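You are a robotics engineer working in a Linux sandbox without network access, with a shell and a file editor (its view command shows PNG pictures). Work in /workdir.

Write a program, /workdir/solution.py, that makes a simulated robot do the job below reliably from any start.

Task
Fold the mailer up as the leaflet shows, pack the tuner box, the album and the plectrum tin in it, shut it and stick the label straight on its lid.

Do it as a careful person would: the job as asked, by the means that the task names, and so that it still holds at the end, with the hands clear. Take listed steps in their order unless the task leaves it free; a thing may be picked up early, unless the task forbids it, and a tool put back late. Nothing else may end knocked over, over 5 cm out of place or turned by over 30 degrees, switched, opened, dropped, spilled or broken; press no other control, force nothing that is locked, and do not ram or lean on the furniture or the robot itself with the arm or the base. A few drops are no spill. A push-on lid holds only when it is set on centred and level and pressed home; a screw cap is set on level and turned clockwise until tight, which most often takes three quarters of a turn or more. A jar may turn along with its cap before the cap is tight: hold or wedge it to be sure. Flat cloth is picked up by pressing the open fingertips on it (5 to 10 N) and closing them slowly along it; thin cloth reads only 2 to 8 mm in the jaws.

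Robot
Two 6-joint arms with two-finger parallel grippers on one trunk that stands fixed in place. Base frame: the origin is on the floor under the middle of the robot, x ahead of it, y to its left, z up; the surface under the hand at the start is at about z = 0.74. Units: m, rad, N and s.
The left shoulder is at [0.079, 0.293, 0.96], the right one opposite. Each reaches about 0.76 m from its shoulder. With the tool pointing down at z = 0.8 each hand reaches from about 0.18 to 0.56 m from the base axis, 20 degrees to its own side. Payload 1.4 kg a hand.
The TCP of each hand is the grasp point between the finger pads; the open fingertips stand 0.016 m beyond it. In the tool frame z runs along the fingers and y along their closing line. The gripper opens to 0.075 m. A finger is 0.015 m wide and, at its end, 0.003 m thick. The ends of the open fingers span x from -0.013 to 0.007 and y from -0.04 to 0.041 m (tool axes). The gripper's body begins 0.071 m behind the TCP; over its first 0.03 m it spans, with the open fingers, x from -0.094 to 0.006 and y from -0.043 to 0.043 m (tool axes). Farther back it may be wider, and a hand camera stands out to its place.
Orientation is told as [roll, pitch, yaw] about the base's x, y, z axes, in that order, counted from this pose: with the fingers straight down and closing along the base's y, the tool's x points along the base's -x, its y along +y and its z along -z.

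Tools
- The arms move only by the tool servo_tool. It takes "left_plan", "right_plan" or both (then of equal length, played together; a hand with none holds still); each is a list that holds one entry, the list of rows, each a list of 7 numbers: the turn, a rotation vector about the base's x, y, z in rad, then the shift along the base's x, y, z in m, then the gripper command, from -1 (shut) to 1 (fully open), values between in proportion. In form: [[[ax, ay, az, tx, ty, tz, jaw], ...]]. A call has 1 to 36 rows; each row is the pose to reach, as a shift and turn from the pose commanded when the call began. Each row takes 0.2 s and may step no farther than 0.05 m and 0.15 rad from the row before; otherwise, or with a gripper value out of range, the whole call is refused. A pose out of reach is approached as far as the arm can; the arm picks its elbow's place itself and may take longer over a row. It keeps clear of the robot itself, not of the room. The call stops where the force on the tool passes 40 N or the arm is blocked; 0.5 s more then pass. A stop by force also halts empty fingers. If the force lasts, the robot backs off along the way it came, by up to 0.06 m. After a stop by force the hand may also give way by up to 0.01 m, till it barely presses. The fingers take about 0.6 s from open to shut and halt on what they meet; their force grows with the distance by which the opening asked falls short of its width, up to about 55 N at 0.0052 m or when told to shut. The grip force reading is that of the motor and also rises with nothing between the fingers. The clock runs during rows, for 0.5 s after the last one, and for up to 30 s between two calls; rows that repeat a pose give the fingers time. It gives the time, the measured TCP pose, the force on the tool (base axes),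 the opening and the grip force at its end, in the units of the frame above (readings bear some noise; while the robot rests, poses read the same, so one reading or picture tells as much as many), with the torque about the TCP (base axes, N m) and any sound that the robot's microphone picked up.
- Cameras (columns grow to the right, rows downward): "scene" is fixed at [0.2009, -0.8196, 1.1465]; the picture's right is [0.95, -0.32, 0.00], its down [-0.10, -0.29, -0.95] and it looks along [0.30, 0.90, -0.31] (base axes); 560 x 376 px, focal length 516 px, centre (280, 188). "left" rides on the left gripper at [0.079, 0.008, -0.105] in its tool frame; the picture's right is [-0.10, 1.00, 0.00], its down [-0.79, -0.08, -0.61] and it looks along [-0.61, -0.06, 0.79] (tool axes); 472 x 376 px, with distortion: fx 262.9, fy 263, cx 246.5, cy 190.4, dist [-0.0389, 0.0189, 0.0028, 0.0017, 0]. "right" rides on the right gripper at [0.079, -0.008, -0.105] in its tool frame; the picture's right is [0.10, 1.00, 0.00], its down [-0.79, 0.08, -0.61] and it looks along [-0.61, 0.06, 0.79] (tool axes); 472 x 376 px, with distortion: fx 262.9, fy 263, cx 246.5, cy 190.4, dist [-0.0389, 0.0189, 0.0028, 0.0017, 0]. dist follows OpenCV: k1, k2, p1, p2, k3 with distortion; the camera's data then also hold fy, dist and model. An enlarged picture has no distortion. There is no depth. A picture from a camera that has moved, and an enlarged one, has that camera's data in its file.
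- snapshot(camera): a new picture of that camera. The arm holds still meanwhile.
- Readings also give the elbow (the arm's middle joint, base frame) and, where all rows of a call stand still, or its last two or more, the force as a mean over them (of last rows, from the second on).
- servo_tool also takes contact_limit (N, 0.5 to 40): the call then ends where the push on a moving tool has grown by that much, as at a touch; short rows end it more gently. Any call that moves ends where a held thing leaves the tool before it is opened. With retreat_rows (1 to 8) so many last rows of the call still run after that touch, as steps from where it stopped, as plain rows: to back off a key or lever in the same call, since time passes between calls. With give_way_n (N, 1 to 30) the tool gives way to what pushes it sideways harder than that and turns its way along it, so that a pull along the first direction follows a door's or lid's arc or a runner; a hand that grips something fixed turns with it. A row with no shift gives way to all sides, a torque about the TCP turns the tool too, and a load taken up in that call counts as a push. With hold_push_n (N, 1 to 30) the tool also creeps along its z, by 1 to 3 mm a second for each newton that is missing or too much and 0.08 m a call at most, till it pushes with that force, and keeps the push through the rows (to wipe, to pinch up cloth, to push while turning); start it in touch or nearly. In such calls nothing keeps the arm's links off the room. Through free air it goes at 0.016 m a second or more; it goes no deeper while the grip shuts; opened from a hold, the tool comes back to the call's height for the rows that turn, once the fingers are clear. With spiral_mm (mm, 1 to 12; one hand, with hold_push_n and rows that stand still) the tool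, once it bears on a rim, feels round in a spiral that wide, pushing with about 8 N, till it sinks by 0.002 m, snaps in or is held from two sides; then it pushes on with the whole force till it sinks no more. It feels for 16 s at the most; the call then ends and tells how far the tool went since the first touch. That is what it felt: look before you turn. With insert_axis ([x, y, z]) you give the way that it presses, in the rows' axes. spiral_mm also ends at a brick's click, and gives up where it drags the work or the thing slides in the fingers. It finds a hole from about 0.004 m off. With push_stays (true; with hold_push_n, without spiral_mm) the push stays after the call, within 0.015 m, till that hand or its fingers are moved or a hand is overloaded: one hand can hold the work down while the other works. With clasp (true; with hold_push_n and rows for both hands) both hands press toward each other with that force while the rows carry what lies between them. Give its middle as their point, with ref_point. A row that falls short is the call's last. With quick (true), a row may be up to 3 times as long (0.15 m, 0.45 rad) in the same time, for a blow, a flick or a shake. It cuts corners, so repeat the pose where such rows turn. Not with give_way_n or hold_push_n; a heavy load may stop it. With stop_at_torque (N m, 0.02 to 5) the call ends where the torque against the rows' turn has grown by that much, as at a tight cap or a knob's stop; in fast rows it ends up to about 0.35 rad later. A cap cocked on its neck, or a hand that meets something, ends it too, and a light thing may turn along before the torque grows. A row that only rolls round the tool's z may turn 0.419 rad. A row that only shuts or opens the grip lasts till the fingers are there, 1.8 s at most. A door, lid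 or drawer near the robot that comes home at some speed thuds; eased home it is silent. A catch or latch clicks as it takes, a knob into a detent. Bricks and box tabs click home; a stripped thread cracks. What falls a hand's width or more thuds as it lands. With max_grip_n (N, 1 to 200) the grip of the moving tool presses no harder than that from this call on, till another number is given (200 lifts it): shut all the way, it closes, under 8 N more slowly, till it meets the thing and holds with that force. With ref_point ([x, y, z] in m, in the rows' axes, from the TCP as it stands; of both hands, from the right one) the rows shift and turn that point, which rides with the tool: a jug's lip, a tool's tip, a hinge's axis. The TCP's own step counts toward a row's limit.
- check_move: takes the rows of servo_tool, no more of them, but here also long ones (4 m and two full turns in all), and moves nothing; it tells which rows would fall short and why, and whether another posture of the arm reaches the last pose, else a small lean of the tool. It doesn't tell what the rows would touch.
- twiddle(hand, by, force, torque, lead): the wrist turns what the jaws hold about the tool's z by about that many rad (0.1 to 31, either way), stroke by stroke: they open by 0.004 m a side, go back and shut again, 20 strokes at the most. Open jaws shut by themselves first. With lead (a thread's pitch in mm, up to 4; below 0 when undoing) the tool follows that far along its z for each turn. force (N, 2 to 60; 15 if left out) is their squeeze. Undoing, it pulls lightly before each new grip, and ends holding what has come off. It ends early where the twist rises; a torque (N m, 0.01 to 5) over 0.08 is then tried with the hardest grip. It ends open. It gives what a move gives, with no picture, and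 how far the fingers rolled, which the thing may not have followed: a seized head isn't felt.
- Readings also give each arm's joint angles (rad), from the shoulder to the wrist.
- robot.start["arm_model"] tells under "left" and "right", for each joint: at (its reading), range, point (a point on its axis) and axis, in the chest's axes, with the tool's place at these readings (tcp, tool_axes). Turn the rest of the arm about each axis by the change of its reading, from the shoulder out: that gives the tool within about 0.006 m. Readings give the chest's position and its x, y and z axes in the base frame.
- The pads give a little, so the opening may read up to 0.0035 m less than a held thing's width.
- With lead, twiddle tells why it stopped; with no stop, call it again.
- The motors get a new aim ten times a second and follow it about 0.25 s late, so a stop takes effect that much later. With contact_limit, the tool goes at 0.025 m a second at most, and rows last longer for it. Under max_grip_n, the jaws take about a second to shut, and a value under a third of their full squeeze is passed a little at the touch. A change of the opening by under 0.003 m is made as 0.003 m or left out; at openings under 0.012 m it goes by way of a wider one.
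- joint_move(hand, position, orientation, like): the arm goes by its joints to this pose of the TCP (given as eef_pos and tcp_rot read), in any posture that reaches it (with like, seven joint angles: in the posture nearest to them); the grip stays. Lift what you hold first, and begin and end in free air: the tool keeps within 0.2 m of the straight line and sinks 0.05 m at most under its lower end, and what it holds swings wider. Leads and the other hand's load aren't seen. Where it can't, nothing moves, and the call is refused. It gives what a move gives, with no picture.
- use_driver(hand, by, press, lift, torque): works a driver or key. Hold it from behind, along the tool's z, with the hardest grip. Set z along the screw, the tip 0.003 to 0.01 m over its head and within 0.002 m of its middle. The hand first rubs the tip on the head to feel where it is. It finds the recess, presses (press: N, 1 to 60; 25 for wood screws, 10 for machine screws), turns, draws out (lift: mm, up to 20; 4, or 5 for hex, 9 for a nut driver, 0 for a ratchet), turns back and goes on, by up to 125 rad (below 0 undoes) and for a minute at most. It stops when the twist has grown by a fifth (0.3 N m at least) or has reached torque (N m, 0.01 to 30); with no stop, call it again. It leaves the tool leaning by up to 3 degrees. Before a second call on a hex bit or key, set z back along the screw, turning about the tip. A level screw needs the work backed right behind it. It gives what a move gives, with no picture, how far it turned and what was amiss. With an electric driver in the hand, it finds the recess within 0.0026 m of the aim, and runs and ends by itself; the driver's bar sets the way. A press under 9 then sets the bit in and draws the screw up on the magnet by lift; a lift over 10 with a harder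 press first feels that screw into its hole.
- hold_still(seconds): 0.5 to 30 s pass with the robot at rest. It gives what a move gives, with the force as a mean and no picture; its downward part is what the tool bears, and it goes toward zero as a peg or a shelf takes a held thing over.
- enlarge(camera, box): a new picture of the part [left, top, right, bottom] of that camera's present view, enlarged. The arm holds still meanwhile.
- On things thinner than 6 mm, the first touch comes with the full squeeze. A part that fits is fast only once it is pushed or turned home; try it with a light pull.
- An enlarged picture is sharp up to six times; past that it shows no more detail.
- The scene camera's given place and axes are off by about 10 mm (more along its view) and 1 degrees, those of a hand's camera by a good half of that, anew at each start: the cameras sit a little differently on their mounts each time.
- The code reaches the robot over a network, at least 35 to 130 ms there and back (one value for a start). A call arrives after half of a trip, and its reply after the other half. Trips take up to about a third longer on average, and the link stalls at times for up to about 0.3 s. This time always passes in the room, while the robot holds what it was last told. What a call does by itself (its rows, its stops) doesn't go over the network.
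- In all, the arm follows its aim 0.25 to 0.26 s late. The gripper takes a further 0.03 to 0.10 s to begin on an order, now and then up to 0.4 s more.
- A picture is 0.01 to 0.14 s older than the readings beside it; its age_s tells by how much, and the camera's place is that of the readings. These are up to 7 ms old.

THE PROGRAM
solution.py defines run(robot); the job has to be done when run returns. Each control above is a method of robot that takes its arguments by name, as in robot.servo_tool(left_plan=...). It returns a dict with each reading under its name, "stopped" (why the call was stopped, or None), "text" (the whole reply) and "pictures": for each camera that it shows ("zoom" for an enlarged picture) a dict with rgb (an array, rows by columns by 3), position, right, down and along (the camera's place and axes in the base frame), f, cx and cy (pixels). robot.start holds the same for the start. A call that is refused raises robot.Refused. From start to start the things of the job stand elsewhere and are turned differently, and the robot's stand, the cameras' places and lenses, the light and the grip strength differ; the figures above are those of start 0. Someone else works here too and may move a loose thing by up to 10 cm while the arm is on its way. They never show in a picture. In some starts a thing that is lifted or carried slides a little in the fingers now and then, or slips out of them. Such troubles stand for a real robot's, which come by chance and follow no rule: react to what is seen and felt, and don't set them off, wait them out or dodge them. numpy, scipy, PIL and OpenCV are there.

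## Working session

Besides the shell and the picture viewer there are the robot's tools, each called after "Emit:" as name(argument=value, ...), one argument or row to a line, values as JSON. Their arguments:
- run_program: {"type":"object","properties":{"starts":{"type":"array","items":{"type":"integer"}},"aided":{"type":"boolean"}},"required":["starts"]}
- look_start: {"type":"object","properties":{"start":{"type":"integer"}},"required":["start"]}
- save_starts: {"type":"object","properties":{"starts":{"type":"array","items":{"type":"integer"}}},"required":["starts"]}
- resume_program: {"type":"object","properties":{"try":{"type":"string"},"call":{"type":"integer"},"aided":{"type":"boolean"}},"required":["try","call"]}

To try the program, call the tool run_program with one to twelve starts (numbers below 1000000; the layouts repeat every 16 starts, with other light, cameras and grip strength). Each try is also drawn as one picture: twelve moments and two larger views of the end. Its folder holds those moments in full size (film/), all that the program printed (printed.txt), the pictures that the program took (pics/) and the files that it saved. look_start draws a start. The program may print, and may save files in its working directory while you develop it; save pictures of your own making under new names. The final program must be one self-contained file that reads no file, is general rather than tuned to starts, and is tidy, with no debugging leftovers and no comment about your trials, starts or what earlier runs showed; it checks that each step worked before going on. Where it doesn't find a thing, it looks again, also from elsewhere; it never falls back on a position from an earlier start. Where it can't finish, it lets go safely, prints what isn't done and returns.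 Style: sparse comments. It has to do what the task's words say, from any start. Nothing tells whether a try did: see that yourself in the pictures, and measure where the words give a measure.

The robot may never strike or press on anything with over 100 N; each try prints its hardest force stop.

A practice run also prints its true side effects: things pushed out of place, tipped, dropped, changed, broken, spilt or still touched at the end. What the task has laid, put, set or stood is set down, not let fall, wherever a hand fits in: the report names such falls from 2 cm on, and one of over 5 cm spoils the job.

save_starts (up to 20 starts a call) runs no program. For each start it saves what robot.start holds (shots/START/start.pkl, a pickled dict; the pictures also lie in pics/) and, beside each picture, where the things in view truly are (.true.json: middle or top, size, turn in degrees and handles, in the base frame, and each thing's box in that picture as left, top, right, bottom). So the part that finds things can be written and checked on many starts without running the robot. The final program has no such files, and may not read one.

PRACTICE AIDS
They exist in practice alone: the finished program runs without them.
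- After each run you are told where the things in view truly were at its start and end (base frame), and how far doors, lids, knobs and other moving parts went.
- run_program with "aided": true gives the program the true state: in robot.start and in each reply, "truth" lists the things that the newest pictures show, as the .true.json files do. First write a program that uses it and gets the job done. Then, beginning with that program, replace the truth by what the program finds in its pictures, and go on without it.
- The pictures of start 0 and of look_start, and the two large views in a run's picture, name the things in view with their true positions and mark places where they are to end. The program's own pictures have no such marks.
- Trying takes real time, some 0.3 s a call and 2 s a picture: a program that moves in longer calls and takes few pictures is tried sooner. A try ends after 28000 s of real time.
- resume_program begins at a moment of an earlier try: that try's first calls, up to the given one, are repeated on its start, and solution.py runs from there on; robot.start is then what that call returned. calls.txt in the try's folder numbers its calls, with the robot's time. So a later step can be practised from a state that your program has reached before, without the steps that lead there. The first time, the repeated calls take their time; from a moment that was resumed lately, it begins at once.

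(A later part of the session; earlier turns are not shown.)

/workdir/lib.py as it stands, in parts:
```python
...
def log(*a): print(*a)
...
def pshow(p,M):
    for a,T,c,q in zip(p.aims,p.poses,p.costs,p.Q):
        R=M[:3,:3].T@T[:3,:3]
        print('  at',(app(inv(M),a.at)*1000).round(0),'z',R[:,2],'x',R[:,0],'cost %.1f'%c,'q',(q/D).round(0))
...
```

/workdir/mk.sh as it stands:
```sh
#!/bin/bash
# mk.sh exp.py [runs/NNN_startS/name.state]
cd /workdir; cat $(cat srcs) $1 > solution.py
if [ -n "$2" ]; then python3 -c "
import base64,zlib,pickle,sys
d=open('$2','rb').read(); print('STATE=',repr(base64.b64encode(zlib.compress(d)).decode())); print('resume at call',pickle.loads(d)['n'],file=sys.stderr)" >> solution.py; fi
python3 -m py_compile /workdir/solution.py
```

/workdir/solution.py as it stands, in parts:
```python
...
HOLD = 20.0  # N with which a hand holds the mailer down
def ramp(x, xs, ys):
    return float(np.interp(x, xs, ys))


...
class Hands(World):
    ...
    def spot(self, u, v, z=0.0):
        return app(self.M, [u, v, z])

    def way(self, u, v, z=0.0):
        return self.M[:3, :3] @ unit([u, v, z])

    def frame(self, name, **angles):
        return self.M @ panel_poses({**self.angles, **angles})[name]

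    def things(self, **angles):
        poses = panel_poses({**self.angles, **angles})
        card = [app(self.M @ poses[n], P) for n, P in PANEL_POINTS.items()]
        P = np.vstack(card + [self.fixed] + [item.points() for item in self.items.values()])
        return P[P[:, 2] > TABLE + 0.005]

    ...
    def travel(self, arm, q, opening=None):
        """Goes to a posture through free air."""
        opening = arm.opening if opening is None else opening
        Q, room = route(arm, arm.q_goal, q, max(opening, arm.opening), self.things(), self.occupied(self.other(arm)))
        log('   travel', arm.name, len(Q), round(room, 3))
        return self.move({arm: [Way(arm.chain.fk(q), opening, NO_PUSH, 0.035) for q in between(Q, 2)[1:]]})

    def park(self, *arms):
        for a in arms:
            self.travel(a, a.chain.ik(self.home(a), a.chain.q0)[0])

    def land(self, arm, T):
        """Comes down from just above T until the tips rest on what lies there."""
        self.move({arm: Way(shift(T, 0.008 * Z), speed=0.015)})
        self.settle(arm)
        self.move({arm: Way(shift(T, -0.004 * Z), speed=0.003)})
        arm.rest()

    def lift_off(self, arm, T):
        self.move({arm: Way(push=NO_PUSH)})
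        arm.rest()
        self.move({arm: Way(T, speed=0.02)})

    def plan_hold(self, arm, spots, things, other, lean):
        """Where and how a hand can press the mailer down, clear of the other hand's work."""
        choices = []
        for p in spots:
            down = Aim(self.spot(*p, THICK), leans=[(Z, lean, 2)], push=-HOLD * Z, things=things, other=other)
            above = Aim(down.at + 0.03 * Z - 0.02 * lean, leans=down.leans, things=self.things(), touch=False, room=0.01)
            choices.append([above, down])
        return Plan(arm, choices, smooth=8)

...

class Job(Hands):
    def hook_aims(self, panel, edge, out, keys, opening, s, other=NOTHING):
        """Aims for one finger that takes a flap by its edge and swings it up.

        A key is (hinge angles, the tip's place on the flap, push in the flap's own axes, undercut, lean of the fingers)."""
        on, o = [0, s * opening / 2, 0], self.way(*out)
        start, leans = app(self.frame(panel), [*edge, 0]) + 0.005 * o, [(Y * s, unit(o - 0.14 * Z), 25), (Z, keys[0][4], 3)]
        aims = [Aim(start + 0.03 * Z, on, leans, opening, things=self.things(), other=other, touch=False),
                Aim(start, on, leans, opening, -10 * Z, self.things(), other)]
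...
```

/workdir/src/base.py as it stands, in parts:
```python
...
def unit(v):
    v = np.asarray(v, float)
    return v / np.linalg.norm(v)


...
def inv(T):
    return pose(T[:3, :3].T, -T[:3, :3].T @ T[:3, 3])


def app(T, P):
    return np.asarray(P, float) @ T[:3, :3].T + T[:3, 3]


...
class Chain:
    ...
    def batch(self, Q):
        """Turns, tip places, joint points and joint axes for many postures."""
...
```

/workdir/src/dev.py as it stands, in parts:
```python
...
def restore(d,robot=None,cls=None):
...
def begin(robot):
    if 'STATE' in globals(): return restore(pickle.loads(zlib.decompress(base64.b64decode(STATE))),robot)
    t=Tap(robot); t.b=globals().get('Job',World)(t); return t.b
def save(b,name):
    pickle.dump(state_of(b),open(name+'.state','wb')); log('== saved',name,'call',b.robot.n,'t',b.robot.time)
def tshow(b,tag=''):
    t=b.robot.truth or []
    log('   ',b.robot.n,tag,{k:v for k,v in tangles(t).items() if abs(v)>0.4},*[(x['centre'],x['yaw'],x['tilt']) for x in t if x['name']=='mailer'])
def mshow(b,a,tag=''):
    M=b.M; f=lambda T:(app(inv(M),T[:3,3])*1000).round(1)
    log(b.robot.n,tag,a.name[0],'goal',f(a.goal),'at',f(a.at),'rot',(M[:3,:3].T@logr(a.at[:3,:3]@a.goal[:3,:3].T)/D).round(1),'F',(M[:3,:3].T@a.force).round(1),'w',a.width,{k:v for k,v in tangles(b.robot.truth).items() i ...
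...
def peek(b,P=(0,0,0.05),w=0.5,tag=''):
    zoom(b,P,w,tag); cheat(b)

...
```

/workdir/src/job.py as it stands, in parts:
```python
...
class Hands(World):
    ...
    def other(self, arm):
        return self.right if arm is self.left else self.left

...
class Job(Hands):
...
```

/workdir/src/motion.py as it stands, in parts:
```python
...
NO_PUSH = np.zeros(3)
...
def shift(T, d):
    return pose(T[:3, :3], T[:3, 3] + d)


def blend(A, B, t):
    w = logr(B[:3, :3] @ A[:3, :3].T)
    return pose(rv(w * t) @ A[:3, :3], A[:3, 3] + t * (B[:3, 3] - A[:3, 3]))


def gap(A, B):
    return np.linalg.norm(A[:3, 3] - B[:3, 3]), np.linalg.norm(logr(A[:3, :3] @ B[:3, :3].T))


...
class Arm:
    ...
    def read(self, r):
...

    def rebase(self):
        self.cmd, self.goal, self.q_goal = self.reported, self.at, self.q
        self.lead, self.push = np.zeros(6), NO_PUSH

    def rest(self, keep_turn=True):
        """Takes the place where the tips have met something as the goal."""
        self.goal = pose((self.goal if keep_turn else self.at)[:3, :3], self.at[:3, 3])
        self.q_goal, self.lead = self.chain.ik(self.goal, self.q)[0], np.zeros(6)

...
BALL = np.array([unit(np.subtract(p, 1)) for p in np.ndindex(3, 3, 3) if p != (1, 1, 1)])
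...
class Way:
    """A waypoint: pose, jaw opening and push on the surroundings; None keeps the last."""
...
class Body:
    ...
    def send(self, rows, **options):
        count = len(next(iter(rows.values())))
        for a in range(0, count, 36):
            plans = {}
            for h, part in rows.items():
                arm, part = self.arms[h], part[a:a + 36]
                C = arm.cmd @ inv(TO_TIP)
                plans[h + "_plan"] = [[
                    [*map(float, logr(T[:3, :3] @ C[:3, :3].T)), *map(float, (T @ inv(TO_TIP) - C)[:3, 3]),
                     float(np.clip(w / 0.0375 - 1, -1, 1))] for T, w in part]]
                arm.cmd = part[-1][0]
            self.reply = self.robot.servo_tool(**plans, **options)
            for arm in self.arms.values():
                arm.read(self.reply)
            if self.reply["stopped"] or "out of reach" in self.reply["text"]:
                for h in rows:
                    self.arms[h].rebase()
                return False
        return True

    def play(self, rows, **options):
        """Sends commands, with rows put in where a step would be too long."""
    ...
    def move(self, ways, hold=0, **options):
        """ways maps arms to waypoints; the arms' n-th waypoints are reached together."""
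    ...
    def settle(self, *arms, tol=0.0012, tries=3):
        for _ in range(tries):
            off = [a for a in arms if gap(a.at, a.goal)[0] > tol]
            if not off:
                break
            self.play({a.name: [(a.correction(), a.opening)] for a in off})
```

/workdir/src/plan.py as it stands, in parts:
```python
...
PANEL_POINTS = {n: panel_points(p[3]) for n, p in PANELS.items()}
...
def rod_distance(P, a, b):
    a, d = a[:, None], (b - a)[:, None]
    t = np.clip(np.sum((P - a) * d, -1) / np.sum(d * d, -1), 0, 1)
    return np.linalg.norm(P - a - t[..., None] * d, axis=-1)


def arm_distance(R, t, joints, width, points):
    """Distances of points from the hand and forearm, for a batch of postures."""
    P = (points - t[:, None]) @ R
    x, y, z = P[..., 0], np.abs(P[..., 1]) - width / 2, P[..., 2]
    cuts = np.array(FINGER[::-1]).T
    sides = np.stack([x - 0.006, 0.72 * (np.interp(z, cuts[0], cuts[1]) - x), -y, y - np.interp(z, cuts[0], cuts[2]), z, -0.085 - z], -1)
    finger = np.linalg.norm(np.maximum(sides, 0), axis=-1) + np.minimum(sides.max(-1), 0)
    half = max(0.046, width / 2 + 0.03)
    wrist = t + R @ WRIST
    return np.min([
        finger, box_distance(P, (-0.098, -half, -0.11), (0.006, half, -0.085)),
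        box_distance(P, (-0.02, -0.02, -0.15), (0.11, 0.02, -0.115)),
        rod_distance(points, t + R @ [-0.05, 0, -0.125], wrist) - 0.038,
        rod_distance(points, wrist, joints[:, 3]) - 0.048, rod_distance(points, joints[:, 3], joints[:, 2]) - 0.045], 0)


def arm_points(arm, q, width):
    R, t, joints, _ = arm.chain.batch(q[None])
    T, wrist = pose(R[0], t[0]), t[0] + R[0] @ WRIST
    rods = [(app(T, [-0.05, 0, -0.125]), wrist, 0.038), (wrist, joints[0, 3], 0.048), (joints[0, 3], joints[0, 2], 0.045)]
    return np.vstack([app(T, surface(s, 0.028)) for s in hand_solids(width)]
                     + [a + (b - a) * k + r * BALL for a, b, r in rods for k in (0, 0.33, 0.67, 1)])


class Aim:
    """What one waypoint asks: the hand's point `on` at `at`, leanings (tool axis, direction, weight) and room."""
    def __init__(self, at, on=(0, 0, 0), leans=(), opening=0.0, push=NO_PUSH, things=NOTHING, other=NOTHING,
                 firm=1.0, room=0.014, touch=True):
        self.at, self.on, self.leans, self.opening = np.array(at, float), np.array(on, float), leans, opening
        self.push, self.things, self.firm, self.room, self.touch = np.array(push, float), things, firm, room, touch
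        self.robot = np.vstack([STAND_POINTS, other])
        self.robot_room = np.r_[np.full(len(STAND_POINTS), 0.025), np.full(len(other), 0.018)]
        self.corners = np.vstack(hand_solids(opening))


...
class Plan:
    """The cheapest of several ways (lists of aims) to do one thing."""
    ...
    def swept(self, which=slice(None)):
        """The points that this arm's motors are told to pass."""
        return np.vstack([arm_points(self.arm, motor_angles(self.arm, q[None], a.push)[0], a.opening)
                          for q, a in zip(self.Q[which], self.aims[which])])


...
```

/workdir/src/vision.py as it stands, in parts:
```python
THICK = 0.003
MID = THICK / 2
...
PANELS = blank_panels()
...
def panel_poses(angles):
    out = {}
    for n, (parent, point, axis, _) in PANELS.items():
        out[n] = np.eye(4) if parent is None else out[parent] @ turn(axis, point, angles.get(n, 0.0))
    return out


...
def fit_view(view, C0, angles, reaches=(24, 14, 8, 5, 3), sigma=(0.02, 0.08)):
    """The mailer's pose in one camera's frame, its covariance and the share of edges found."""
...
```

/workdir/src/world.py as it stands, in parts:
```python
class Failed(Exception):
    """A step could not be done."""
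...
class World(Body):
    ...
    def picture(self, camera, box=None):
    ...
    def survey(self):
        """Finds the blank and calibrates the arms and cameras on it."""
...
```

```bash
cd /workdir && cat > t.py <<'E'
from lib import *
import re
st,out=pickle.load(open('runs/027_start3/self.pkl','rb'))
class Rb: start=st
b=Job(Rb)
S=[]
for x in out:
    m=re.findall(r'row (\d+): the arm would ([a-z\' ]+)',x['text'])
    a=b.arms[x['a']]; o=b.other(a)
    if m:
        r=min(int(a) for a,_ in m)
        if r<=2: continue
        S.append((1,x,a.chain.batch((x['Q'][r-2:r-1]+x['Q'][r-3:r-2])/2),o.chain.batch(x['qo'][None])))
    else: S.append((0,x,a.chain.batch(x['Q'][-1:]),o.chain.batch(x['qo'][None])))
print(b.left.chain.point,b.left.chain.axis)
R,t,j,ax=b.left.chain.batch(b.left.q[None]); print(((j[0]-t[0])@R[0]*1000).round(), (ax[0]@R[0]).round(2))
def caps(st,w,p):
    R,t,j,ax=[s[0] for s in st]; H=lambda *v:t+R@np.array(v)/1000; w=w*500
    C=[(H(p[0],-p[1]-p[2]*w,p[3]),H(p[0],p[1]+p[2]*w,p[3]),p[4]),(H(p[19],-p[20],p[21]),H(p[19],p[20],p[21]),p[22]),
       (H(-44,0,p[5]),H(-44,0,p[6]),p[7]),(H(0,0,p[8]),H(p[9],0,p[8]),p[10]),
       (j[4]+ax[4]*p[11]/1000,j[4]+ax[4]*p[12]/1000,p[13]),(j[3]+ax[3]*p[23]/1000,j[3]-ax[3]*p[23]/1000,p[14]),(j[3],j[4],p[15]),(j[2],j[3],p[16]),(j[1],j[2],45)]
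    for s in(-1,1): C+=[(H(0,s*w,-5),H(-5,s*(w+12),-70),p[17]),(H(0,s*w,-5),H(-70,s*(w+12),-75),p[18])]
    k=np.linspace(0,1,9)[:,None]
    return np.array([c[0] for c in C]),np.array([c[1] for c in C]),np.array([c[2] for c in C])/1000
def dist(A,B):
    k=np.linspace(0,1,13)[:,None,None]; P=A[0]+k*(A[1]-A[0])
    d=B[1]-B[0]; v=P[:,:,None]-B[0]; t=np.clip((v*d).sum(-1)/((d*d).sum(-1)+1e-12),0,1)
    return (np.linalg.norm(v-t[...,None]*d,axis=-1).min(0)-A[2][:,None]-B[2])
p0=np.array([-70,30,0.5,-97,22,-125,-182,35,-132,95,18,-15,15,35,35,35,38,10,10,-15,30,-97,20,15.])
AA=[s for s in S if not s[1]['stand']]
def res(p):
    e=[]
    for hit,x,a,o in AA:
        d=dist(caps(a,x['wa'],p),caps(o,x['wo'],p)).min()*1000
        e.append(d if hit else min(d,0))
    sc=np.full(len(p),15.); sc[2]=0.4
    return np.r_[np.array(e)/4,(p-p0)/sc]
r=least_squares(res,p0,loss='soft_l1',x_scale=np.where(p0==0.5,0.05,1),max_nfev=40)
print(np.c_[p0,r.x].T.round(1)); e=r.fun[:len(AA)]*4; h=np.array([s[0] for s in AA])>0
print(np.percentile(e[h],[0,5,25,50,75,95,100]),np.percentile(e[~h],[0,5,25]))
E
time python3 t.py
```

```text
[array([0.06, 0.3 , 0.92]), array([0.08, 0.3 , 0.96]), array([0.11, 0.29, 1.22]), array([0.36, 0.24, 1.22]), array([0.4 , 0.23, 1.14]), array([0.36, 0.24, 1.11])] [array([ 0.,  0., -1.]), array([0.2 , 0.98, 0.  ]), array([0.2 , 0.98, 0.  ]), array([0.2 , 0.98, 0.  ]), array([ 0.98, -0.2 ,  0.01]), array([-0.01,  0.  ,  1.  ])]
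[[ 255.   60.   40.]
 [ 235.   56.   -1.]
 [ 203.   49. -263.]
 [ -44.   -0. -256.]
 [ -83.   -8. -182.]
 [ -44.   -0. -147.]] [[-0.    0.    1.  ]
 [-0.19  0.98 -0.  ]
 [-0.19  0.98 -0.  ]
 [-0.19  0.98 -0.  ]
 [-0.98 -0.19  0.  ]
 [ 0.   -0.   -1.  ]]
[[ -70.    30.     0.5  -97.    22.  -125.  -182.    35.  -132.    95.    18.   -15.    15.    35.    35.    35.    38.    10.    10.   -15.    30.   -97.    20.    15. ]
 [ -91.6   62.9    0.   -86.3    3.2 -127.8 -182.1   26.8 -131.2   93.7    5.9  -24.8   24.8   34.6   52.    31.    32.5    2.4    0.9  -18.9   38.6  -91.9    2.2    2.7]]
[-9.36 -7.44 -2.27  0.52  5.62 17.75 21.63] [-5.3  -2.26  0.  ]
real	0m55.011s
user	0m54.976s
sys	0m0.076s
```

```bash
cd /workdir
python3 - <<'E'
import re
p='/workdir/src/plan.py'; s=open(p).read()
s=s.replace("np.full(len(other), 0.018)","np.full(len(other), 0.036)")
s=s.replace("rod_distance(points, wrist, joints[:, 3]) - 0.048, rod_distance(points, joints[:, 3], joints[:, 2]) - 0.045], 0)",
"rod_distance(points, wrist, joints[:, 3]) - 0.045, np.linalg.norm(points - joints[:, 3:4], axis=-1) - 0.06,\n        rod_distance(points, joints[:, 3], joints[:, 2]) - 0.042], 0)")
s=s.replace("(wrist, joints[0, 3], 0.048), (joints[0, 3], joints[0, 2], 0.045)]","(wrist, joints[0, 3], 0.045), (joints[0, 3], joints[0, 2], 0.042)]")
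s=s.replace("for k in (0, 0.33, 0.67, 1)])","for k in (0, 0.33, 0.67, 1)] + [joints[0, 3] + 0.06 * BALL])")
open(p,'w').write(s)
p='/workdir/src/motion.py'; s=open(p).read()
old=s[s.index("            if self.reply[\"stopped\"] or \"out of reach\""):s.index("        return True\n\n    def play")]
new='''            short = re.findall(r"(left|right) hand out of reach.*?\\(row (\\d+):.*?short by ([\\d.]+) m", self.reply["text"])
            if self.reply["stopped"]:
                for h in rows:
                    self.arms[h].rebase()
                return False
            if short:
                k = min(int(row) for _, row, _ in short)
                for h in rows:
                    A, B = (first[h], *[T for T, _ in rows[h][a:]])[k - 1:k + 1]
                    left = sum(float(d) for g, row, d in short if g == h and int(row) == k)
                    self.arms[h].rebase(blend(B, A, min(1.0, left / (gap(A, B)[0] + 1e-6))))
                return False
'''
s=s.replace(old,new).replace("            plans = {}\n","            plans, first = {}, {h: self.arms[h].cmd for h in rows}\n")
s=s.replace('''    def rebase(self):
        self.cmd, self.goal, self.q_goal = self.reported, self.at, self.q''','''    def rebase(self, cmd=None):
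        self.cmd, self.goal, self.q_goal = self.reported if cmd is None else cmd, self.at, self.q''')
open(p,'w').write(s)
p='/workdir/src/base.py'; s=open(p).read(); open(p,'w').write("import re\n\n"+s)
p='/workdir/src/job.py'; s=open(p).read()
open('/workdir/src/hands.py','w').write(s[:s.index("class Job(Hands)")].rstrip()+"\n")
open('/workdir/exp/old_job.py','w').write(s[s.index("class Job(Hands)"):])
E
echo "src/base.py src/motion.py src/vision.py src/plan.py src/world.py src/hands.py src/job.py src/dev.py" > srcs
python3 - <<'E'
p='/workdir/src/hands.py'; s=open(p).read()
s=s.replace('''    def things(self, **angles):
        poses = panel_poses({**self.angles, **angles})
        card = [app(self.M @ poses[n], P) for n, P in PANEL_POINTS.items()]''','''    def things(self, skip=(), **angles):
        poses = panel_poses({**self.angles, **angles})
        card = [app(self.M @ poses[n], P) for n, P in PANEL_POINTS.items() if n not in skip]''')
old=s[s.index("    def plan_hold"):]
new='''    def plan_hold(self, arm, spots, things, other, brace=NO_PUSH):
        """Where and how a hand can press the mailer down, clear of the other hand's work."""
        choices, lean = [], self.way(0.15, -0.5 * arm.side, -1)
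        for p in spots:
            down = Aim(self.spot(*p, THICK), leans=[(Z, lean, 2)], push=brace - HOLD * Z, things=things, other=other)
            above = Aim(down.at + 0.03 * Z - 0.02 * lean, leans=down.leans, things=self.things(), touch=False, room=0.01)
            choices.append([above, down])
        return Plan(arm, choices, smooth=8)

    def hold(self, plan):
        arm = plan.arm
        self.travel(arm, plan.Q[0], 0.0)
        self.land(arm, plan.poses[1])
        self.move({arm: Way(push=-HOLD * Z)})

    def work(self, arm, ways, **options):
        """Moves one hand; if the other holds the mailer down, it leans against the push."""
        holder = self.other(arm)
        if holder.push[2] > -5:
            return self.move({arm: ways}, **options)
        push, brace = arm.push, []
        for w in ways:
            push = push if w.push is None else np.asarray(w.push, float)
            brace.append(Way(push=holder.push * Z - 0.75 * push * [1, 1, 0]))
        return self.move({arm: ways, holder: brace}, **options)

    def sight(self, arm):
        """Corrects the mailer's place, as this arm sees it."""
        view = self.picture(arm.name)
        C, cov, share = fit_view(view, inv(view.T) @ self.M, self.angles, (10, 6, 3))
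        near = app(inv(self.M), arm.at[:3, 3]) * [1, 1, 0]
        e = app(view.T @ C, near) - app(self.M, near)
        log('   sight', arm.name, round(share, 2), (e * 1000).round(1))
        return e if share > 0.3 else 0 * e

    def approach(self, plan):
        """Goes to a plan's first posture and shifts the plan to where this hand sees the mailer."""
        arm = plan.arm
        self.travel(arm, plan.Q[0], plan.aims[0].opening)
        self.settle(arm, tol=0.002, tries=2)
        e = self.sight(arm)
        plan.poses = [shift(T, e) for T in plan.poses]

    def engage(self, plan, down=8.0):
        """Lands a finger beside an edge and slides it in until it bears on the edge."""
        arm = plan.arm
        self.land(arm, plan.poses[1])
        inward = unit(plan.aims[2].at - plan.aims[1].at)
        radial = plan.aims[2].push @ inward
        slide = Way(shift(arm.goal, 0.005 * inward), push=min((down + radial) * 0.6, 8.5) * inward - down * Z, speed=0.003)
        self.work(arm, [Way(push=-down * Z), slide])
        arm.rest()
        self.work(arm, [Way(push=radial * inward - 2 * Z)])

    def follow(self, plan, keys, speed=0.008, loaded=True, **options):
        ways = [Way(plan.poses[k], plan.aims[k].opening, plan.aims[k].push * loaded, speed) for k in keys]
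        return self.work(plan.arm, ways, **options)
'''
s=s.replace(old,new); open(p,'w').write(s)
E
cat > src/job.py <<'E'


NAME = {1: "l", -1: "r"}


def radians(**angles):
    return {n: a * D for n, a in angles.items()}


class Job(Hands):
    def hook(self, panel, edge, out, s, opening, keys):
        """Aims for one finger that takes a flat flap by its edge and swings it up.

        A key is (hinge angles, how far in from the edge, force along the flap, force across it, undercut)."""
        on, o, lean = [0, s * opening / 2, 0], self.way(*out), self.way(0.1, 0, -1)
        start, leans = app(self.frame(panel), [*edge, 0]) + 0.005 * o, [(Y * s, unit(o - 0.14 * Z), 25), (Z, lean, 4)]
        aims = [Aim(start + 0.03 * Z, on, leans, opening, things=self.things(), touch=False),
                Aim(start, on, leans, opening, -8 * Z, self.things())]
        for angles, inward, along, across, undercut in keys:
            T = self.frame(panel, **angles)
            face = (Y * s, o * np.cos(undercut * D) - Z * np.sin(undercut * D), ramp(T[2, 2], [0.3, 0.9], [8, 20]))
            at = app(T, [*(np.array(edge) - inward * np.array(out)), 0])
            aims.append(Aim(at, on, [face, (Z, lean, 4)], opening, T[:3, :3] @ [*(-along * np.array(out)), across], self.things([panel], **angles)))
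        return aims

    def pinch(self, panel, place, along, s, angles, opening=0.0, back=0.0, push=NO_PUSH, on=0, skip=(), firm=25):
        """The aim for fingers astride a flap, pointing along it."""
        T = self.frame(panel, **angles)
        z = T[:3, :3] @ unit([*along, 0])
        at = app(T, [*place, MID * (1 - abs(on))]) - back * z
        return Aim(at, [0, -on * s * opening / 2, 0], [(Y * s, T[:3, 2], 25), (Z, z, firm)], opening, push, self.things([panel, *skip], **angles))

    def front_plan(self):
        arm, choices = self.left, []
        for s in (-1, 1):
            keys = [(radians(front=a), 0, ramp(a, [30, 65], [7.5, 2]), ramp(a, [0, 10], [0.5, 4.5]), ramp(a, [0, 20], [8, 14]))
                    for a in (0, 5, 10, 20, 30, 45, 60)]
            keys.append((radians(front=75), 0.008, 0, 4.5, 14))
            aims = self.hook("front", (-0.129, 0.055), (-1, 0), s, 0.04, keys)
            grasp = ("front", (-0.1, 0.05), (1, -0.5), -s)
            aims.append(self.pinch(*grasp, radians(front=80), 0.04, push=self.way(1, 0, 0.15) * 4, on=1))
            aims += [self.pinch(*grasp, radians(front=a), push=-ramp(a, [80, 100], [0, 8]) * Z) for a in (80, 95, 110, 125, 137, 149)]
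            choices.append(aims)
        return Plan(arm, choices, smooth=5)

    def front_ear_plan(self, arm):
        k, ear = arm.side, "fear_" + NAME[arm.side]
        grasp = (ear, (-0.099, k * 0.146), (1, 0), k)
        now, front = self.angles[ear] / D, min(self.angles["front"] / D, 88)
        aims = [self.pinch(*grasp, {}, 0.035, back) for back in (0.05, 0.0)]
        aims += [self.pinch(*grasp, radians(**{ear: a}, front=front)) for a in (now, 20, 45, 70, 92, 112, 132, 152)]
        aims.append(self.pinch(*grasp, radians(**{ear: 92}, front=front), 0.03, 0.05))
        return Plan(arm, [aims], smooth=1)

    def back_ear_plan(self, arm):
        k, ear = arm.side, "bear_" + NAME[arm.side]
        keys = [(radians(**{ear: a}), ramp(a, [60, 90], [0, 0.012]), ramp(a, [30, 70], [4, 0]), ramp(a, [0, 10], [0.5, 2]), ramp(a, [0, 20], [8, 14]))
                for a in (0, 5, 10, 20, 35, 50, 70, 90, 110, 130, 152)]
        return Plan(arm, [self.hook(ear, (0.09, k * 0.167), (0, k), s, 0.04, keys) for s in (-1, 1)], smooth=5)

    def back_plan(self, arm):
        k, ear, choices = arm.side, "bear_" + NAME[arm.side], []
        for s in (-1, 1):
            def aim(a, opening=0.0, back=0.0, force=0.0, down=0.0):
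                tilt = (ramp(a, [0, 90], [0, 40]) - a) * D
                angles = radians(back=a, **{ear: 90 if a else self.angles[ear] / D})
                T = self.frame(ear, **angles)
                place = (0.097, k * 0.15)
                push = force * unit(np.cross(self.way(0, -1), app(T, [*place, 0]) - self.spot(0.0665, 0, MID))) - down * Z
                return self.pinch(ear, place, (np.sin(tilt), -k * np.cos(tilt)), s, angles, opening, back, push, firm=6)
            choices.append([aim(0, 0.04, 0.04), aim(0, 0.04), aim(0)] + [aim(a, force=6) for a in (12, 30, 50, 70, 85)] + [aim(91, down=14)])
        return Plan(arm, choices, smooth=3)

    def side_plan(self, arm):
        k, n, choices = arm.side, NAME[arm.side], []
        outer, top, inner, u = "outer_" + n, "top_" + n, "inner_" + n, -0.005

        def shape(a, b):
            return radians(**{outer: a, top: min(b / 2, 90), inner: b - min(b / 2, 90)})
        for s in (-1, 1):
            keys = [(shape(a, min(a, 14)), ramp(a, [55, 80], [0, 0.012]), ramp(a, [35, 70], [3.5, 0]), ramp(a, [0, 8], [0.5, 1.8]), ramp(a, [0, 20], [8, 14]))
                    for a in (0, 3, 7, 15, 28, 42, 58, 74, 90)]
            keys += [(shape(90, b), ramp(b, [20, 90], [0.012, 0.022]), 0, 3.5, ramp(b, [20, 90], [12, 0])) for b in (35, 55, 75, 95)]
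            aims = self.hook(inner, (u, k * 0.24), (0, k), s, 0.04, keys)
            o, lean = self.way(0, k), self.way(0.2, 0, -1)
            for b, opening, force in ((97, 0.008, 3.5), (97, 0.058, 3.5), (115, None, 4), (135, None, 4), (155, None, 3), (170, None, 0), (180, 0.0, 0)):
                T = self.frame(inner, **shape(90, b))
                at = app(T, [u, k * 0.22, 0])
                opening = (self.spot(0, k * 0.1105) - at) @ o if opening is None else opening
                aims.append(Aim(at, [0, -s * max(opening, 0.01 * (b > 170)) / 2, 0], [(Y * s, o, 25), (Z, lean, 4)], opening, -force * Z,
                                self.things([outer, top, inner, "fear_" + n, "bear_" + n], **shape(90, b))))
            choices.append(aims)
        return Plan(arm, choices, smooth=5)
E
cat > t.py <<'E'
from lib import *
b=restore(pickle.load(open('runs/023_start3/survey.state','rb'))); L,R=b.left,b.right
print(b.M[:3,3],b.angles,list(b.items),len(b.fixed))
ims=[]
def show(n,f,ks):
    t=time.time(); p=f(); print(n,'cost %.1f'%p.cost,'choice',p.choice,'t %.1f'%(time.time()-t)); pshow(p,b.M); return p
pf=show('front',b.front_plan,[])
b.angles['front']=85*D
pe=show('fear',lambda:b.front_ear_plan(L),[]); pb=show('bear',lambda:b.back_ear_plan(L),[])
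b.angles.update(fear_l=90*D,bear_l=90*D)
show('fear',lambda:b.front_ear_plan(R),[]); show('bear',lambda:b.back_ear_plan(R),[])
b.angles.update(fear_r=90*D,bear_r=90*D)
pk=show('back',lambda:b.back_plan(R),[])
b.angles.update(back=90*D)
ps=show('side',lambda:b.side_plan(L),[])
E
python3 t.py
```

```text
[ 0.35 -0.01  0.74] {'front': 0.0, 'fear_r': -0.0, 'inner_l': 0.0, 'outer_r': 0.0, 'top_l': 0.0, 'top_r': 0.0, 'outer_l': 0.0, 'fear_l': -0.0, 'inner_r': 0.0, 'back': -0.0, 'bear_r': 0.0} ['tuner box', 'album', 'plectrum tin'] 442
front cost 47.5 choice 0 t 1.8
  at [-134.   55.   30.] z [ 0.13  0.02 -0.99] x [-0.01  1.    0.02] cost 0.1 q [ 63.  28. 118.  32.  97. -27.]
  at [-134.   55.    0.] z [ 0.11  0.04 -0.99] x [-0.02  1.    0.03] cost 0.7 q [ 63.  33. 117.  28.  97. -27.]
  at [-129.   55.    0.] z [ 0.14  0.02 -0.99] x [-0.    1.    0.02] cost 0.0 q [ 63.  33. 119.  26.  98. -28.]
  at [-129.   55.    5.] z [ 0.16  0.01 -0.99] x [-0.    1.    0.01] cost 0.1 q [ 63.  31. 120.  25.  98. -28.]
  at [-128.   55.   11.] z [ 0.19 -0.01 -0.98] x [ 0.    1.   -0.01] cost 0.1 q [ 64.  29. 122.  24.  99. -28.]
  at [-126.   55.   21.] z [ 0.23 -0.03 -0.97] x [ 0.01  1.   -0.02] cost 0.3 q [ 64.  26. 123.  24. 101. -28.]
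  at [-121.   55.   31.] z [ 0.23 -0.06 -0.97] x [ 0.02  1.   -0.06] cost 0.4 q [ 63.  23. 124.  23. 100. -29.]
  at [-112.   55.   45.] z [ 0.23 -0.11 -0.97] x [ 0.03  0.99 -0.11] cost 0.5 q [ 61.  20. 125.  23.  98. -32.]
  at [-99.  55.  55.] z [ 0.22 -0.18 -0.96] x [ 0.05  0.98 -0.18] cost 0.8 q [ 57.  16. 127.  21.  95. -35.]
  at [-82.  55.  54.] z [ 0.21 -0.28 -0.94] x [ 0.06  0.96 -0.27] cost 1.5 q [ 53.  15. 129.  15.  90. -40.]
  at [-74.  50.  34.] z [ 0.16 -0.43 -0.89] x [ 0.07  0.9  -0.42] cost 0.2 q [ 47.  17. 134.   3.  79. -44.]
  at [-72.  50.  34.] z [ 0.14 -0.43 -0.89] x [ 0.07  0.9  -0.43] cost 0.6 q [ 49.  16. 137.   2.  79. -42.]
  at [-64.  50.  35.] z [-0.08 -0.44 -0.89] x [-0.04  0.9  -0.44] cost 0.0 q [ 42.  23. 124.  19.  67. -45.]
  at [-55.  50.  33.] z [-0.31 -0.44 -0.84] x [-0.15  0.9  -0.42] cost 0.0 q [ 36.  35. 108.  37.  57. -50.]
  at [-47.  50.  29.] z [-0.51 -0.45 -0.73] x [-0.26  0.89 -0.37] cost 0.0 q [ 32.  49.  89.  58.  50. -56.]
  at [-42.  50.  24.] z [-0.65 -0.45 -0.61] x [-0.33  0.89 -0.31] cost 0.1 q [ 29.  63.  70.  76.  45. -62.]
  at [-38.  50.  19.] z [-0.72 -0.49 -0.49] x [-0.42  0.87 -0.26] cost 4.5 q [ 27.  75.  55.  91.  40. -66.]
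fear cost 1714.9 choice 0 t 0.7
  at [-74. 146.  84.] z [ 0.09 -0.   -1.  ] x [ 0.  1. -0.] cost 0.0 q [ 46.  11. 126.  39.  94. -45.]
  at [-69. 146.  34.] z [ 0.09  0.   -1.  ] x [-0.  1.  0.] cost 0.0 q [ 45.  19. 130.  27.  93. -46.]
  at [-69. 146.  34.] z [ 0.09 -0.01 -1.  ] x [ 0.    1.   -0.01] cost 0.6 q [ 45.  19. 130.  27.  93. -46.]
  at [-55. 144.  35.] z [ 0.08 -0.01 -1.  ] x [0.34 0.94 0.02] cost 0.6 q [ 45.  19. 130.  27.  93. -66.]
  at [-40. 134.  36.] z [ 0.08 -0.01 -1.  ] x [0.71 0.71 0.05] cost 0.6 q [ 45.  19. 130.  27.  93. -91.]
  at [-31. 119.  37.] z [ 0.09  0.01 -1.  ] x [0.92 0.39 0.08] cost 3.3 q [  45.   19.  130.   28.   94. -112.]
  at [-29. 104.  37.] z [ 0.14  0.07 -0.99] x [0.95 0.28 0.15] cost 86.5 q [  49.   22.  127.   29.   99. -115.]
  at [-31.  90.  37.] z [ 0.24  0.1  -0.97] x [0.95 0.16 0.25] cost 261.4 q [  55.   23.  129.   25.  105. -117.]
  at [-39.  78.  37.] z [ 0.27  0.14 -0.95] x [0.96 0.05 0.28] cost 497.5 q [  58.   24.  127.   26.  108. -118.]
  at [-50.  69.  36.] z [ 0.3   0.2  -0.93] x [ 0.95 -0.06  0.29] cost 789.6 q [  62.   27.  125.   30.  111. -120.]
  at [-33. 104.  87.] z [ 0.19  0.07 -0.98] x [0.95 0.25 0.21] cost 74.2 q [  52.   13.  126.   37.  101. -114.]
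bear cost 9.6 choice 1 t 1.2
  at [ 90. 172.  30.] z [ 0.11 -0.13 -0.98] x [-0.99 -0.02 -0.11] cost 0.3 q [18. 42. 92. 38. 84. 18.]
  at [ 90. 172.   0.] z [ 0.09 -0.13 -0.99] x [-1.   -0.01 -0.09] cost 0.3 q [18. 47. 91. 35. 84. 18.]
  at [ 90. 167.   0.] z [ 0.09 -0.14 -0.99] x [-1.   -0.01 -0.09] cost 0.3 q [18. 47. 91. 35. 84. 18.]
  at [ 90. 167.   5.] z [ 0.09 -0.16 -0.98] x [-1.   -0.01 -0.09] cost 0.4 q [18. 46. 91. 35. 83. 18.]
  at [ 90. 166.  11.] z [ 0.09 -0.18 -0.98] x [-1.   -0.02 -0.09] cost 0.6 q [17. 45. 92. 36. 81. 18.]
  at [ 90. 164.  21.] z [ 0.08 -0.23 -0.97] x [-1.   -0.02 -0.08] cost 0.9 q [17. 44. 92. 36. 79. 17.]
  at [ 90. 157.  36.] z [ 0.09 -0.23 -0.97] x [-1.   -0.02 -0.09] cost 0.9 q [18. 42. 91. 38. 79. 18.]
  at [ 90. 146.  48.] z [ 0.1  -0.22 -0.97] x [-1.   -0.03 -0.1 ] cost 0.9 q [19. 41. 89. 40. 80. 20.]
  at [ 90. 126.  55.] z [ 0.11 -0.21 -0.97] x [-0.99 -0.03 -0.11] cost 0.8 q [22. 41. 87. 41. 81. 23.]
  at [ 90. 106.  51.] z [ 0.12 -0.2  -0.97] x [-0.99 -0.03 -0.11] cost 0.8 q [25. 43. 85. 41. 82. 25.]
  at [90. 89. 49.] z [ 0.12 -0.2  -0.97] x [-0.99 -0.03 -0.12] cost 0.8 q [27. 44. 83. 41. 83. 28.]
  at [90. 74. 41.] z [ 0.12 -0.2  -0.97] x [-0.99 -0.03 -0.12] cost 0.8 q [28. 46. 81. 41. 83. 29.]
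  at [90. 62. 26.] z [ 0.12 -0.2  -0.97] x [-0.99 -0.02 -0.12] cost 0.8 q [30. 49. 80. 39. 83. 30.]
fear cost 1609.7 choice 0 t 0.6
  at [ -74. -146.   84.] z [ 0.09  0.   -1.  ] x [ 0. -1. -0.] cost 0.0 q [ 44.   9. 129.  39.  94. -45.]
  at [ -69. -146.   34.] z [ 0.09 -0.   -1.  ] x [-0. -1.  0.] cost 0.0 q [ 43.  17. 132.  27.  93. -46.]
  at [ -69. -146.   34.] z [ 0.09  0.01 -1.  ] x [ 0.   -1.   -0.01] cost 0.6 q [ 43.  17. 133.  26.  93. -46.]
  at [ -55. -144.   35.] z [ 0.08  0.01 -1.  ] x [ 0.34 -0.94  0.02] cost 0.6 q [ 43.  17. 133.  26.  93. -66.]
  at [ -40. -134.   36.] z [ 0.08  0.01 -1.  ] x [ 0.71 -0.71  0.05] cost 0.6 q [ 43.  17. 133.  27.  93. -91.]
  at [ -31. -119.   37.] z [ 0.08 -0.   -1.  ] x [ 0.92 -0.38  0.08] cost 1.9 q [  44.   17.  132.   27.   93. -114.]
  at [ -29. -104.   37.] z [ 0.14 -0.06 -0.99] x [ 0.95 -0.26  0.15] cost 76.0 q [  48.   20.  130.   28.   98. -116.]
  at [-31. -90.  37.] z [ 0.23 -0.1  -0.97] x [ 0.96 -0.13  0.24] cost 241.7 q [  53.   21.  131.   25.  104. -118.]
  at [-39. -78.  37.] z [ 0.27 -0.14 -0.95] x [ 0.96 -0.03  0.28] cost 468.9 q [  57.   23.  130.   25.  108. -120.]
  at [-50. -69.  36.] z [ 0.28 -0.2  -0.94] x [0.96 0.08 0.27] cost 754.2 q [  61.   25.  127.   30.  110. -121.]
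  at [ -33. -104.   87.] z [ 0.19 -0.07 -0.98] x [ 0.95 -0.23  0.2 ] cost 64.4 q [  50.   11.  129.   36.  101. -116.]
bear cost 123.2 choice 0 t 1.9
  at [  90. -172.   30.] z [ 0.44  0.07 -0.9 ] x [-0.9   0.03 -0.44] cost 9.1 q [ 21.  28. 119.   7.  96.  21.]
  at [  90. -172.    0.] z [ 0.42 -0.03 -0.91] x [-0.91 -0.01 -0.42] cost 36.5 q [ 23.  35. 116.   7. 101.  21.]
  at [  90. -167.    0.] z [ 0.41 -0.02 -0.91] x [-0.91 -0.01 -0.41] cost 19.7 q [ 24.  35. 115.   8. 101.  22.]
  at [  90. -167.    5.] z [ 0.42  0.01 -0.91] x [-0.91  0.   -0.42] cost 18.6 q [ 23.  33. 117.   7.  99.  22.]
  at [  90. -166.   11.] z [ 0.42  0.04 -0.91] x [-0.91  0.02 -0.42] cost 17.0 q [ 22.  32. 117.   7.  97.  22.]
  at [  90. -164.   21.] z [ 0.36  0.12 -0.93] x [-0.93  0.04 -0.36] cost 10.8 q [ 19.  31. 114.  12.  90.  21.]
  at [  90. -157.   36.] z [ 0.27  0.21 -0.94] x [-0.96  0.07 -0.26] cost 1.4 q [ 17.  32. 108.  21.  83.  21.]
  at [  90. -146.   48.] z [ 0.23  0.22 -0.95] x [-0.97  0.06 -0.22] cost 1.1 q [ 18.  33. 103.  27.  82.  22.]
  at [  90. -126.   55.] z [ 0.2   0.21 -0.96] x [-0.98  0.05 -0.2 ] cost 0.9 q [21. 35. 98. 32. 83. 24.]
  at [  90. -106.   51.] z [ 0.18  0.2  -0.96] x [-0.98  0.04 -0.17] cost 0.9 q [23. 38. 94. 34. 84. 26.]
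  at [ 90. -89.  49.] z [ 0.17  0.2  -0.96] x [-0.99  0.04 -0.16] cost 0.8 q [25. 40. 91. 35. 84. 28.]
  at [ 90. -74.  41.] z [ 0.16  0.2  -0.97] x [-0.99  0.04 -0.16] cost 0.8 q [27. 42. 89. 35. 84. 29.]
  at [ 90. -62.  26.] z [ 0.16  0.2  -0.97] x [-0.99  0.03 -0.15] cost 0.8 q [28. 45. 87. 34. 84. 31.]
back cost 5.8 choice 1 t 1.6
  at [  97. -105.   87.] z [ 0.04  0.   -1.  ] x [-1.    0.   -0.04] cost 0.1 q [24. 46. 70. 61. 91. 25.]
  at [  97. -105.   46.] z [ 0.03  0.   -1.  ] x [-1.    0.   -0.03] cost 0.0 q [24. 50. 73. 55. 91. 24.]
  at [  97. -105.   46.] z [ 0.07  0.   -1.  ] x [-1.    0.   -0.07] cost 0.2 q [24. 48. 78. 51. 92. 25.]
  at [  87. -105.   52.] z [ 0.15  0.   -0.99] x [-0.99  0.   -0.15] cost 0.1 q [25. 41. 87. 44. 94. 26.]
  at [  70. -105.   56.] z [ 0.25  0.   -0.97] x [-0.97  0.   -0.25] cost 0.0 q [ 28.  33. 100.  34.  97.  28.]
  at [  52. -105.   54.] z [ 0.37 -0.   -0.93] x [-0.93 -0.   -0.37] cost 0.0 q [ 31.  26. 113.  22. 101.  30.]
  at [  35. -105.   46.] z [ 0.48 -0.   -0.88] x [-0.88 -0.   -0.48] cost 0.1 q [ 34.  21. 125.  10. 106.  32.]
  at [  24. -105.   36.] z [ 0.56 -0.   -0.83] x [-0.83  0.   -0.56] cost 0.2 q [ 37.  20. 133.  -0. 110.  33.]
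  at [  21. -105.   31.] z [ 0.66 -0.   -0.75] x [-0.75 -0.   -0.66] cost 0.1 q [ 40.  20. 140. -13. 116.  33.]
side cost 35.4 choice 1 t 4.1
  at [ -5. 245.  30.] z [ 0.11 -0.13 -0.98] x [-0.99 -0.02 -0.11] cost 0.3 q [ 10.  23. 124.  26.  83.  11.]
  at [ -5. 245.   0.] z [ 0.08 -0.13 -0.99] x [-1.   -0.01 -0.08] cost 0.3 q [ 10.  29. 124.  21.  83.  10.]
  at [ -5. 240.   0.] z [ 0.08 -0.14 -0.99] x [-1.   -0.01 -0.08] cost 0.3 q [ 11.  29. 123.  21.  83.  11.]
  at [ -5. 240.  10.] z [ 0.09 -0.15 -0.98] x [-1.   -0.01 -0.09] cost 0.4 q [ 11.  27. 124.  23.  83.  11.]
  at [ -5. 238.  24.] z [ 0.1  -0.17 -0.98] x [-1.   -0.02 -0.1 ] cost 0.5 q [ 11.  24. 124.  25.  81.  11.]
  at [ -5. 230.  49.] z [ 0.12 -0.2  -0.97] x [-0.99 -0.03 -0.12] cost 0.7 q [ 11.  19. 124.  28.  80.  12.]
  at [ -5. 216.  75.] z [ 0.16 -0.22 -0.96] x [-0.99 -0.04 -0.15] cost 1.0 q [ 13.  14. 123.  31.  80.  15.]
  at [ -5. 195.  99.] z [ 0.2  -0.21 -0.96] x [-0.98 -0.05 -0.2 ] cost 1.0 q [ 17.  10. 122.  33.  82.  19.]
  at [ -5. 165. 118.] z [ 0.27 -0.22 -0.94] x [-0.96 -0.08 -0.26] cost 1.3 q [ 23.   7. 122.  32.  84.  26.]
  at [ -5. 130. 122.] z [ 0.33 -0.26 -0.91] x [-0.94 -0.19 -0.28] cost 3.3 q [ 27.   6. 124.  26.  85.  37.]
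  at [ -5.  97. 120.] z [ 0.4  -0.19 -0.89] x [-0.91 -0.04 -0.41] cost 2.7 q [ 38.   8. 121.  24.  95.  35.]
  at [ -5.  80. 111.] z [ 0.42 -0.15 -0.9 ] x [-0.91 -0.07 -0.41] cost 2.3 q [ 41.  12. 119.  24.  99.  40.]
  at [-5. 69. 98.] z [ 0.43 -0.1  -0.9 ] x [-0.9  -0.03 -0.43] cost 2.2 q [ 44.  16. 117.  24. 103.  41.]
  at [-5. 64. 82.] z [ 0.44 -0.05 -0.9 ] x [-0.9  -0.02 -0.44] cost 2.1 q [ 46.  20. 115.  24. 106.  43.]
  at [-5. 63. 67.] z [ 0.43 -0.03 -0.9 ] x [-0.9   0.   -0.43] cost 2.0 q [ 46.  23. 115.  22. 106.  42.]
  at [-5. 61. 66.] z [ 0.43 -0.   -0.9 ] x [-0.9   0.   -0.43] cost 1.0 q [ 45.  21. 118.  21. 107.  41.]
  at [-5. 61. 66.] z [ 0.43  0.   -0.9 ] x [-0.9  -0.01 -0.43] cost 1.1 q [ 41.  18. 123.  20. 106.  38.]
  at [-5. 64. 52.] z [ 0.44  0.   -0.9 ] x [-0.9  -0.   -0.44] cost 1.0 q [ 42.  20. 124.  16. 107.  38.]
  at [-5. 71. 39.] z [ 0.44  0.   -0.9 ] x [-0.9  -0.   -0.44] cost 1.0 q [ 41.  22. 125.  13. 106.  38.]
  at [-5. 82. 29.] z [ 0.43  0.   -0.9 ] x [-0.9  -0.   -0.43] cost 1.1 q [ 41.  23. 127.  10. 106.  37.]
  at [-5. 92. 24.] z [ 0.43  0.   -0.9 ] x [-0.9   0.   -0.43] cost 1.0 q [ 40.  23. 128.   9. 106.  36.]
  at [ -5. 100.  23.] z [ 0.43  0.   -0.9 ] x [-0.9   0.   -0.43] cost 1.1 q [ 39.  23. 128.   8. 106.  36.]
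```

```bash
cd /workdir && sed -i 's/grasp = (ear, (-0.099, k \* 0.146), (1, 0), k)/grasp = (ear, (-0.099, k * 0.146), (1, 0), -k)/; s/(-0.1, 0.05), (1, -0.5), -s)/(-0.1, 0.055), (1, -0.62), -s)/' src/job.py && cat > exp/e20.py <<'E'
def steps(b,p,keys,tag,**o):
    for k in keys:
        ok=b.follow(p,k if isinstance(k,(list,range)) else [k],**o); mshow(b,p.arm,(tag,k))
        if not ok: raise Failed(tag)
def run(robot):
    b=begin(robot); L,R=b.left,b.right
    for n in PANELS: b.angles.setdefault(n,0.0)
    p=b.front_plan()
    h=b.plan_hold(R,[(0.03,-0.03)],b.things(front=90*D),p.swept(slice(0,12)),b.way(-1,0)*5); log(p.cost,h.cost)
    b.hold(h); b.approach(p); b.engage(p)
    steps(b,p,[[3,4],[5,6],[7,8],9],'hook',speed=0.005); peek(b)
    steps(b,p,[10,11],'grasp'); b.move({L:Way()},hold=3); peek(b)
    b.lift_off(R,h.poses[0]); b.park(R)
    steps(b,p,[12,13,14,15,16],'over',speed=0.005); peek(b,(-0.05,0,0.03),0.4); save(b,'over')
    b.robot.hold_still(seconds=10); tshow(b)
    steps(b,p,[[15,14,13],12],'back',speed=0.008)
    T=L.goal; d=np.array([-0.025,0.012,0]); b.move({L:Way(shift(T,d),push=NO_PUSH,speed=0.008)}); b.settle(L); peek(b)
    b.move({L:Way(opening=0.035)},hold=3); b.move({L:Way(shift(L.goal,-0.06*L.goal[:3,2]))}); peek(b); save(b,'front')
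    p=b.front_ear_plan(L); q=b.back_ear_plan(L)
    h=b.plan_hold(R,[(0.045,-0.03),(0.045,-0.06),(0.045,-0.09)],b.things(),np.vstack([p.swept(),q.swept()]),b.way(0,1)*2); log(p.cost,q.cost,h.cost,h.choice)
    b.hold(h); b.approach(p)
    steps(b,p,[1,2],'grasp'); b.move({L:Way()},hold=3); peek(b)
    steps(b,p,[[3,4],[5,6],[7,8],9],'roll'); peek(b,(-0.05,0.05,0.03),0.4)
    b.robot.hold_still(seconds=3)
    steps(b,p,[[8,7,6]],'roll'); b.move({L:Way(opening=0.03)},hold=3); steps(b,p,[10],'off',speed=0.02); peek(b); save(b,'fear')
    p=b.back_ear_plan(L); b.approach(p); b.engage(p)
    steps(b,p,[[3,4],[5,6],[7,8],[9,10],[11,12]],'ear',speed=0.006); peek(b,(0.05,0.05,0.03),0.4)
    b.robot.hold_still(seconds=3)
    steps(b,p,[[11,10,9,8]],'off',loaded=False); b.move({L:Way(shift(L.goal,0.04*Z))}); peek(b); save(b,'bear')
E
./mk.sh exp/e20.py runs/023_start3/survey.state
```

```text
resume at call 31
```

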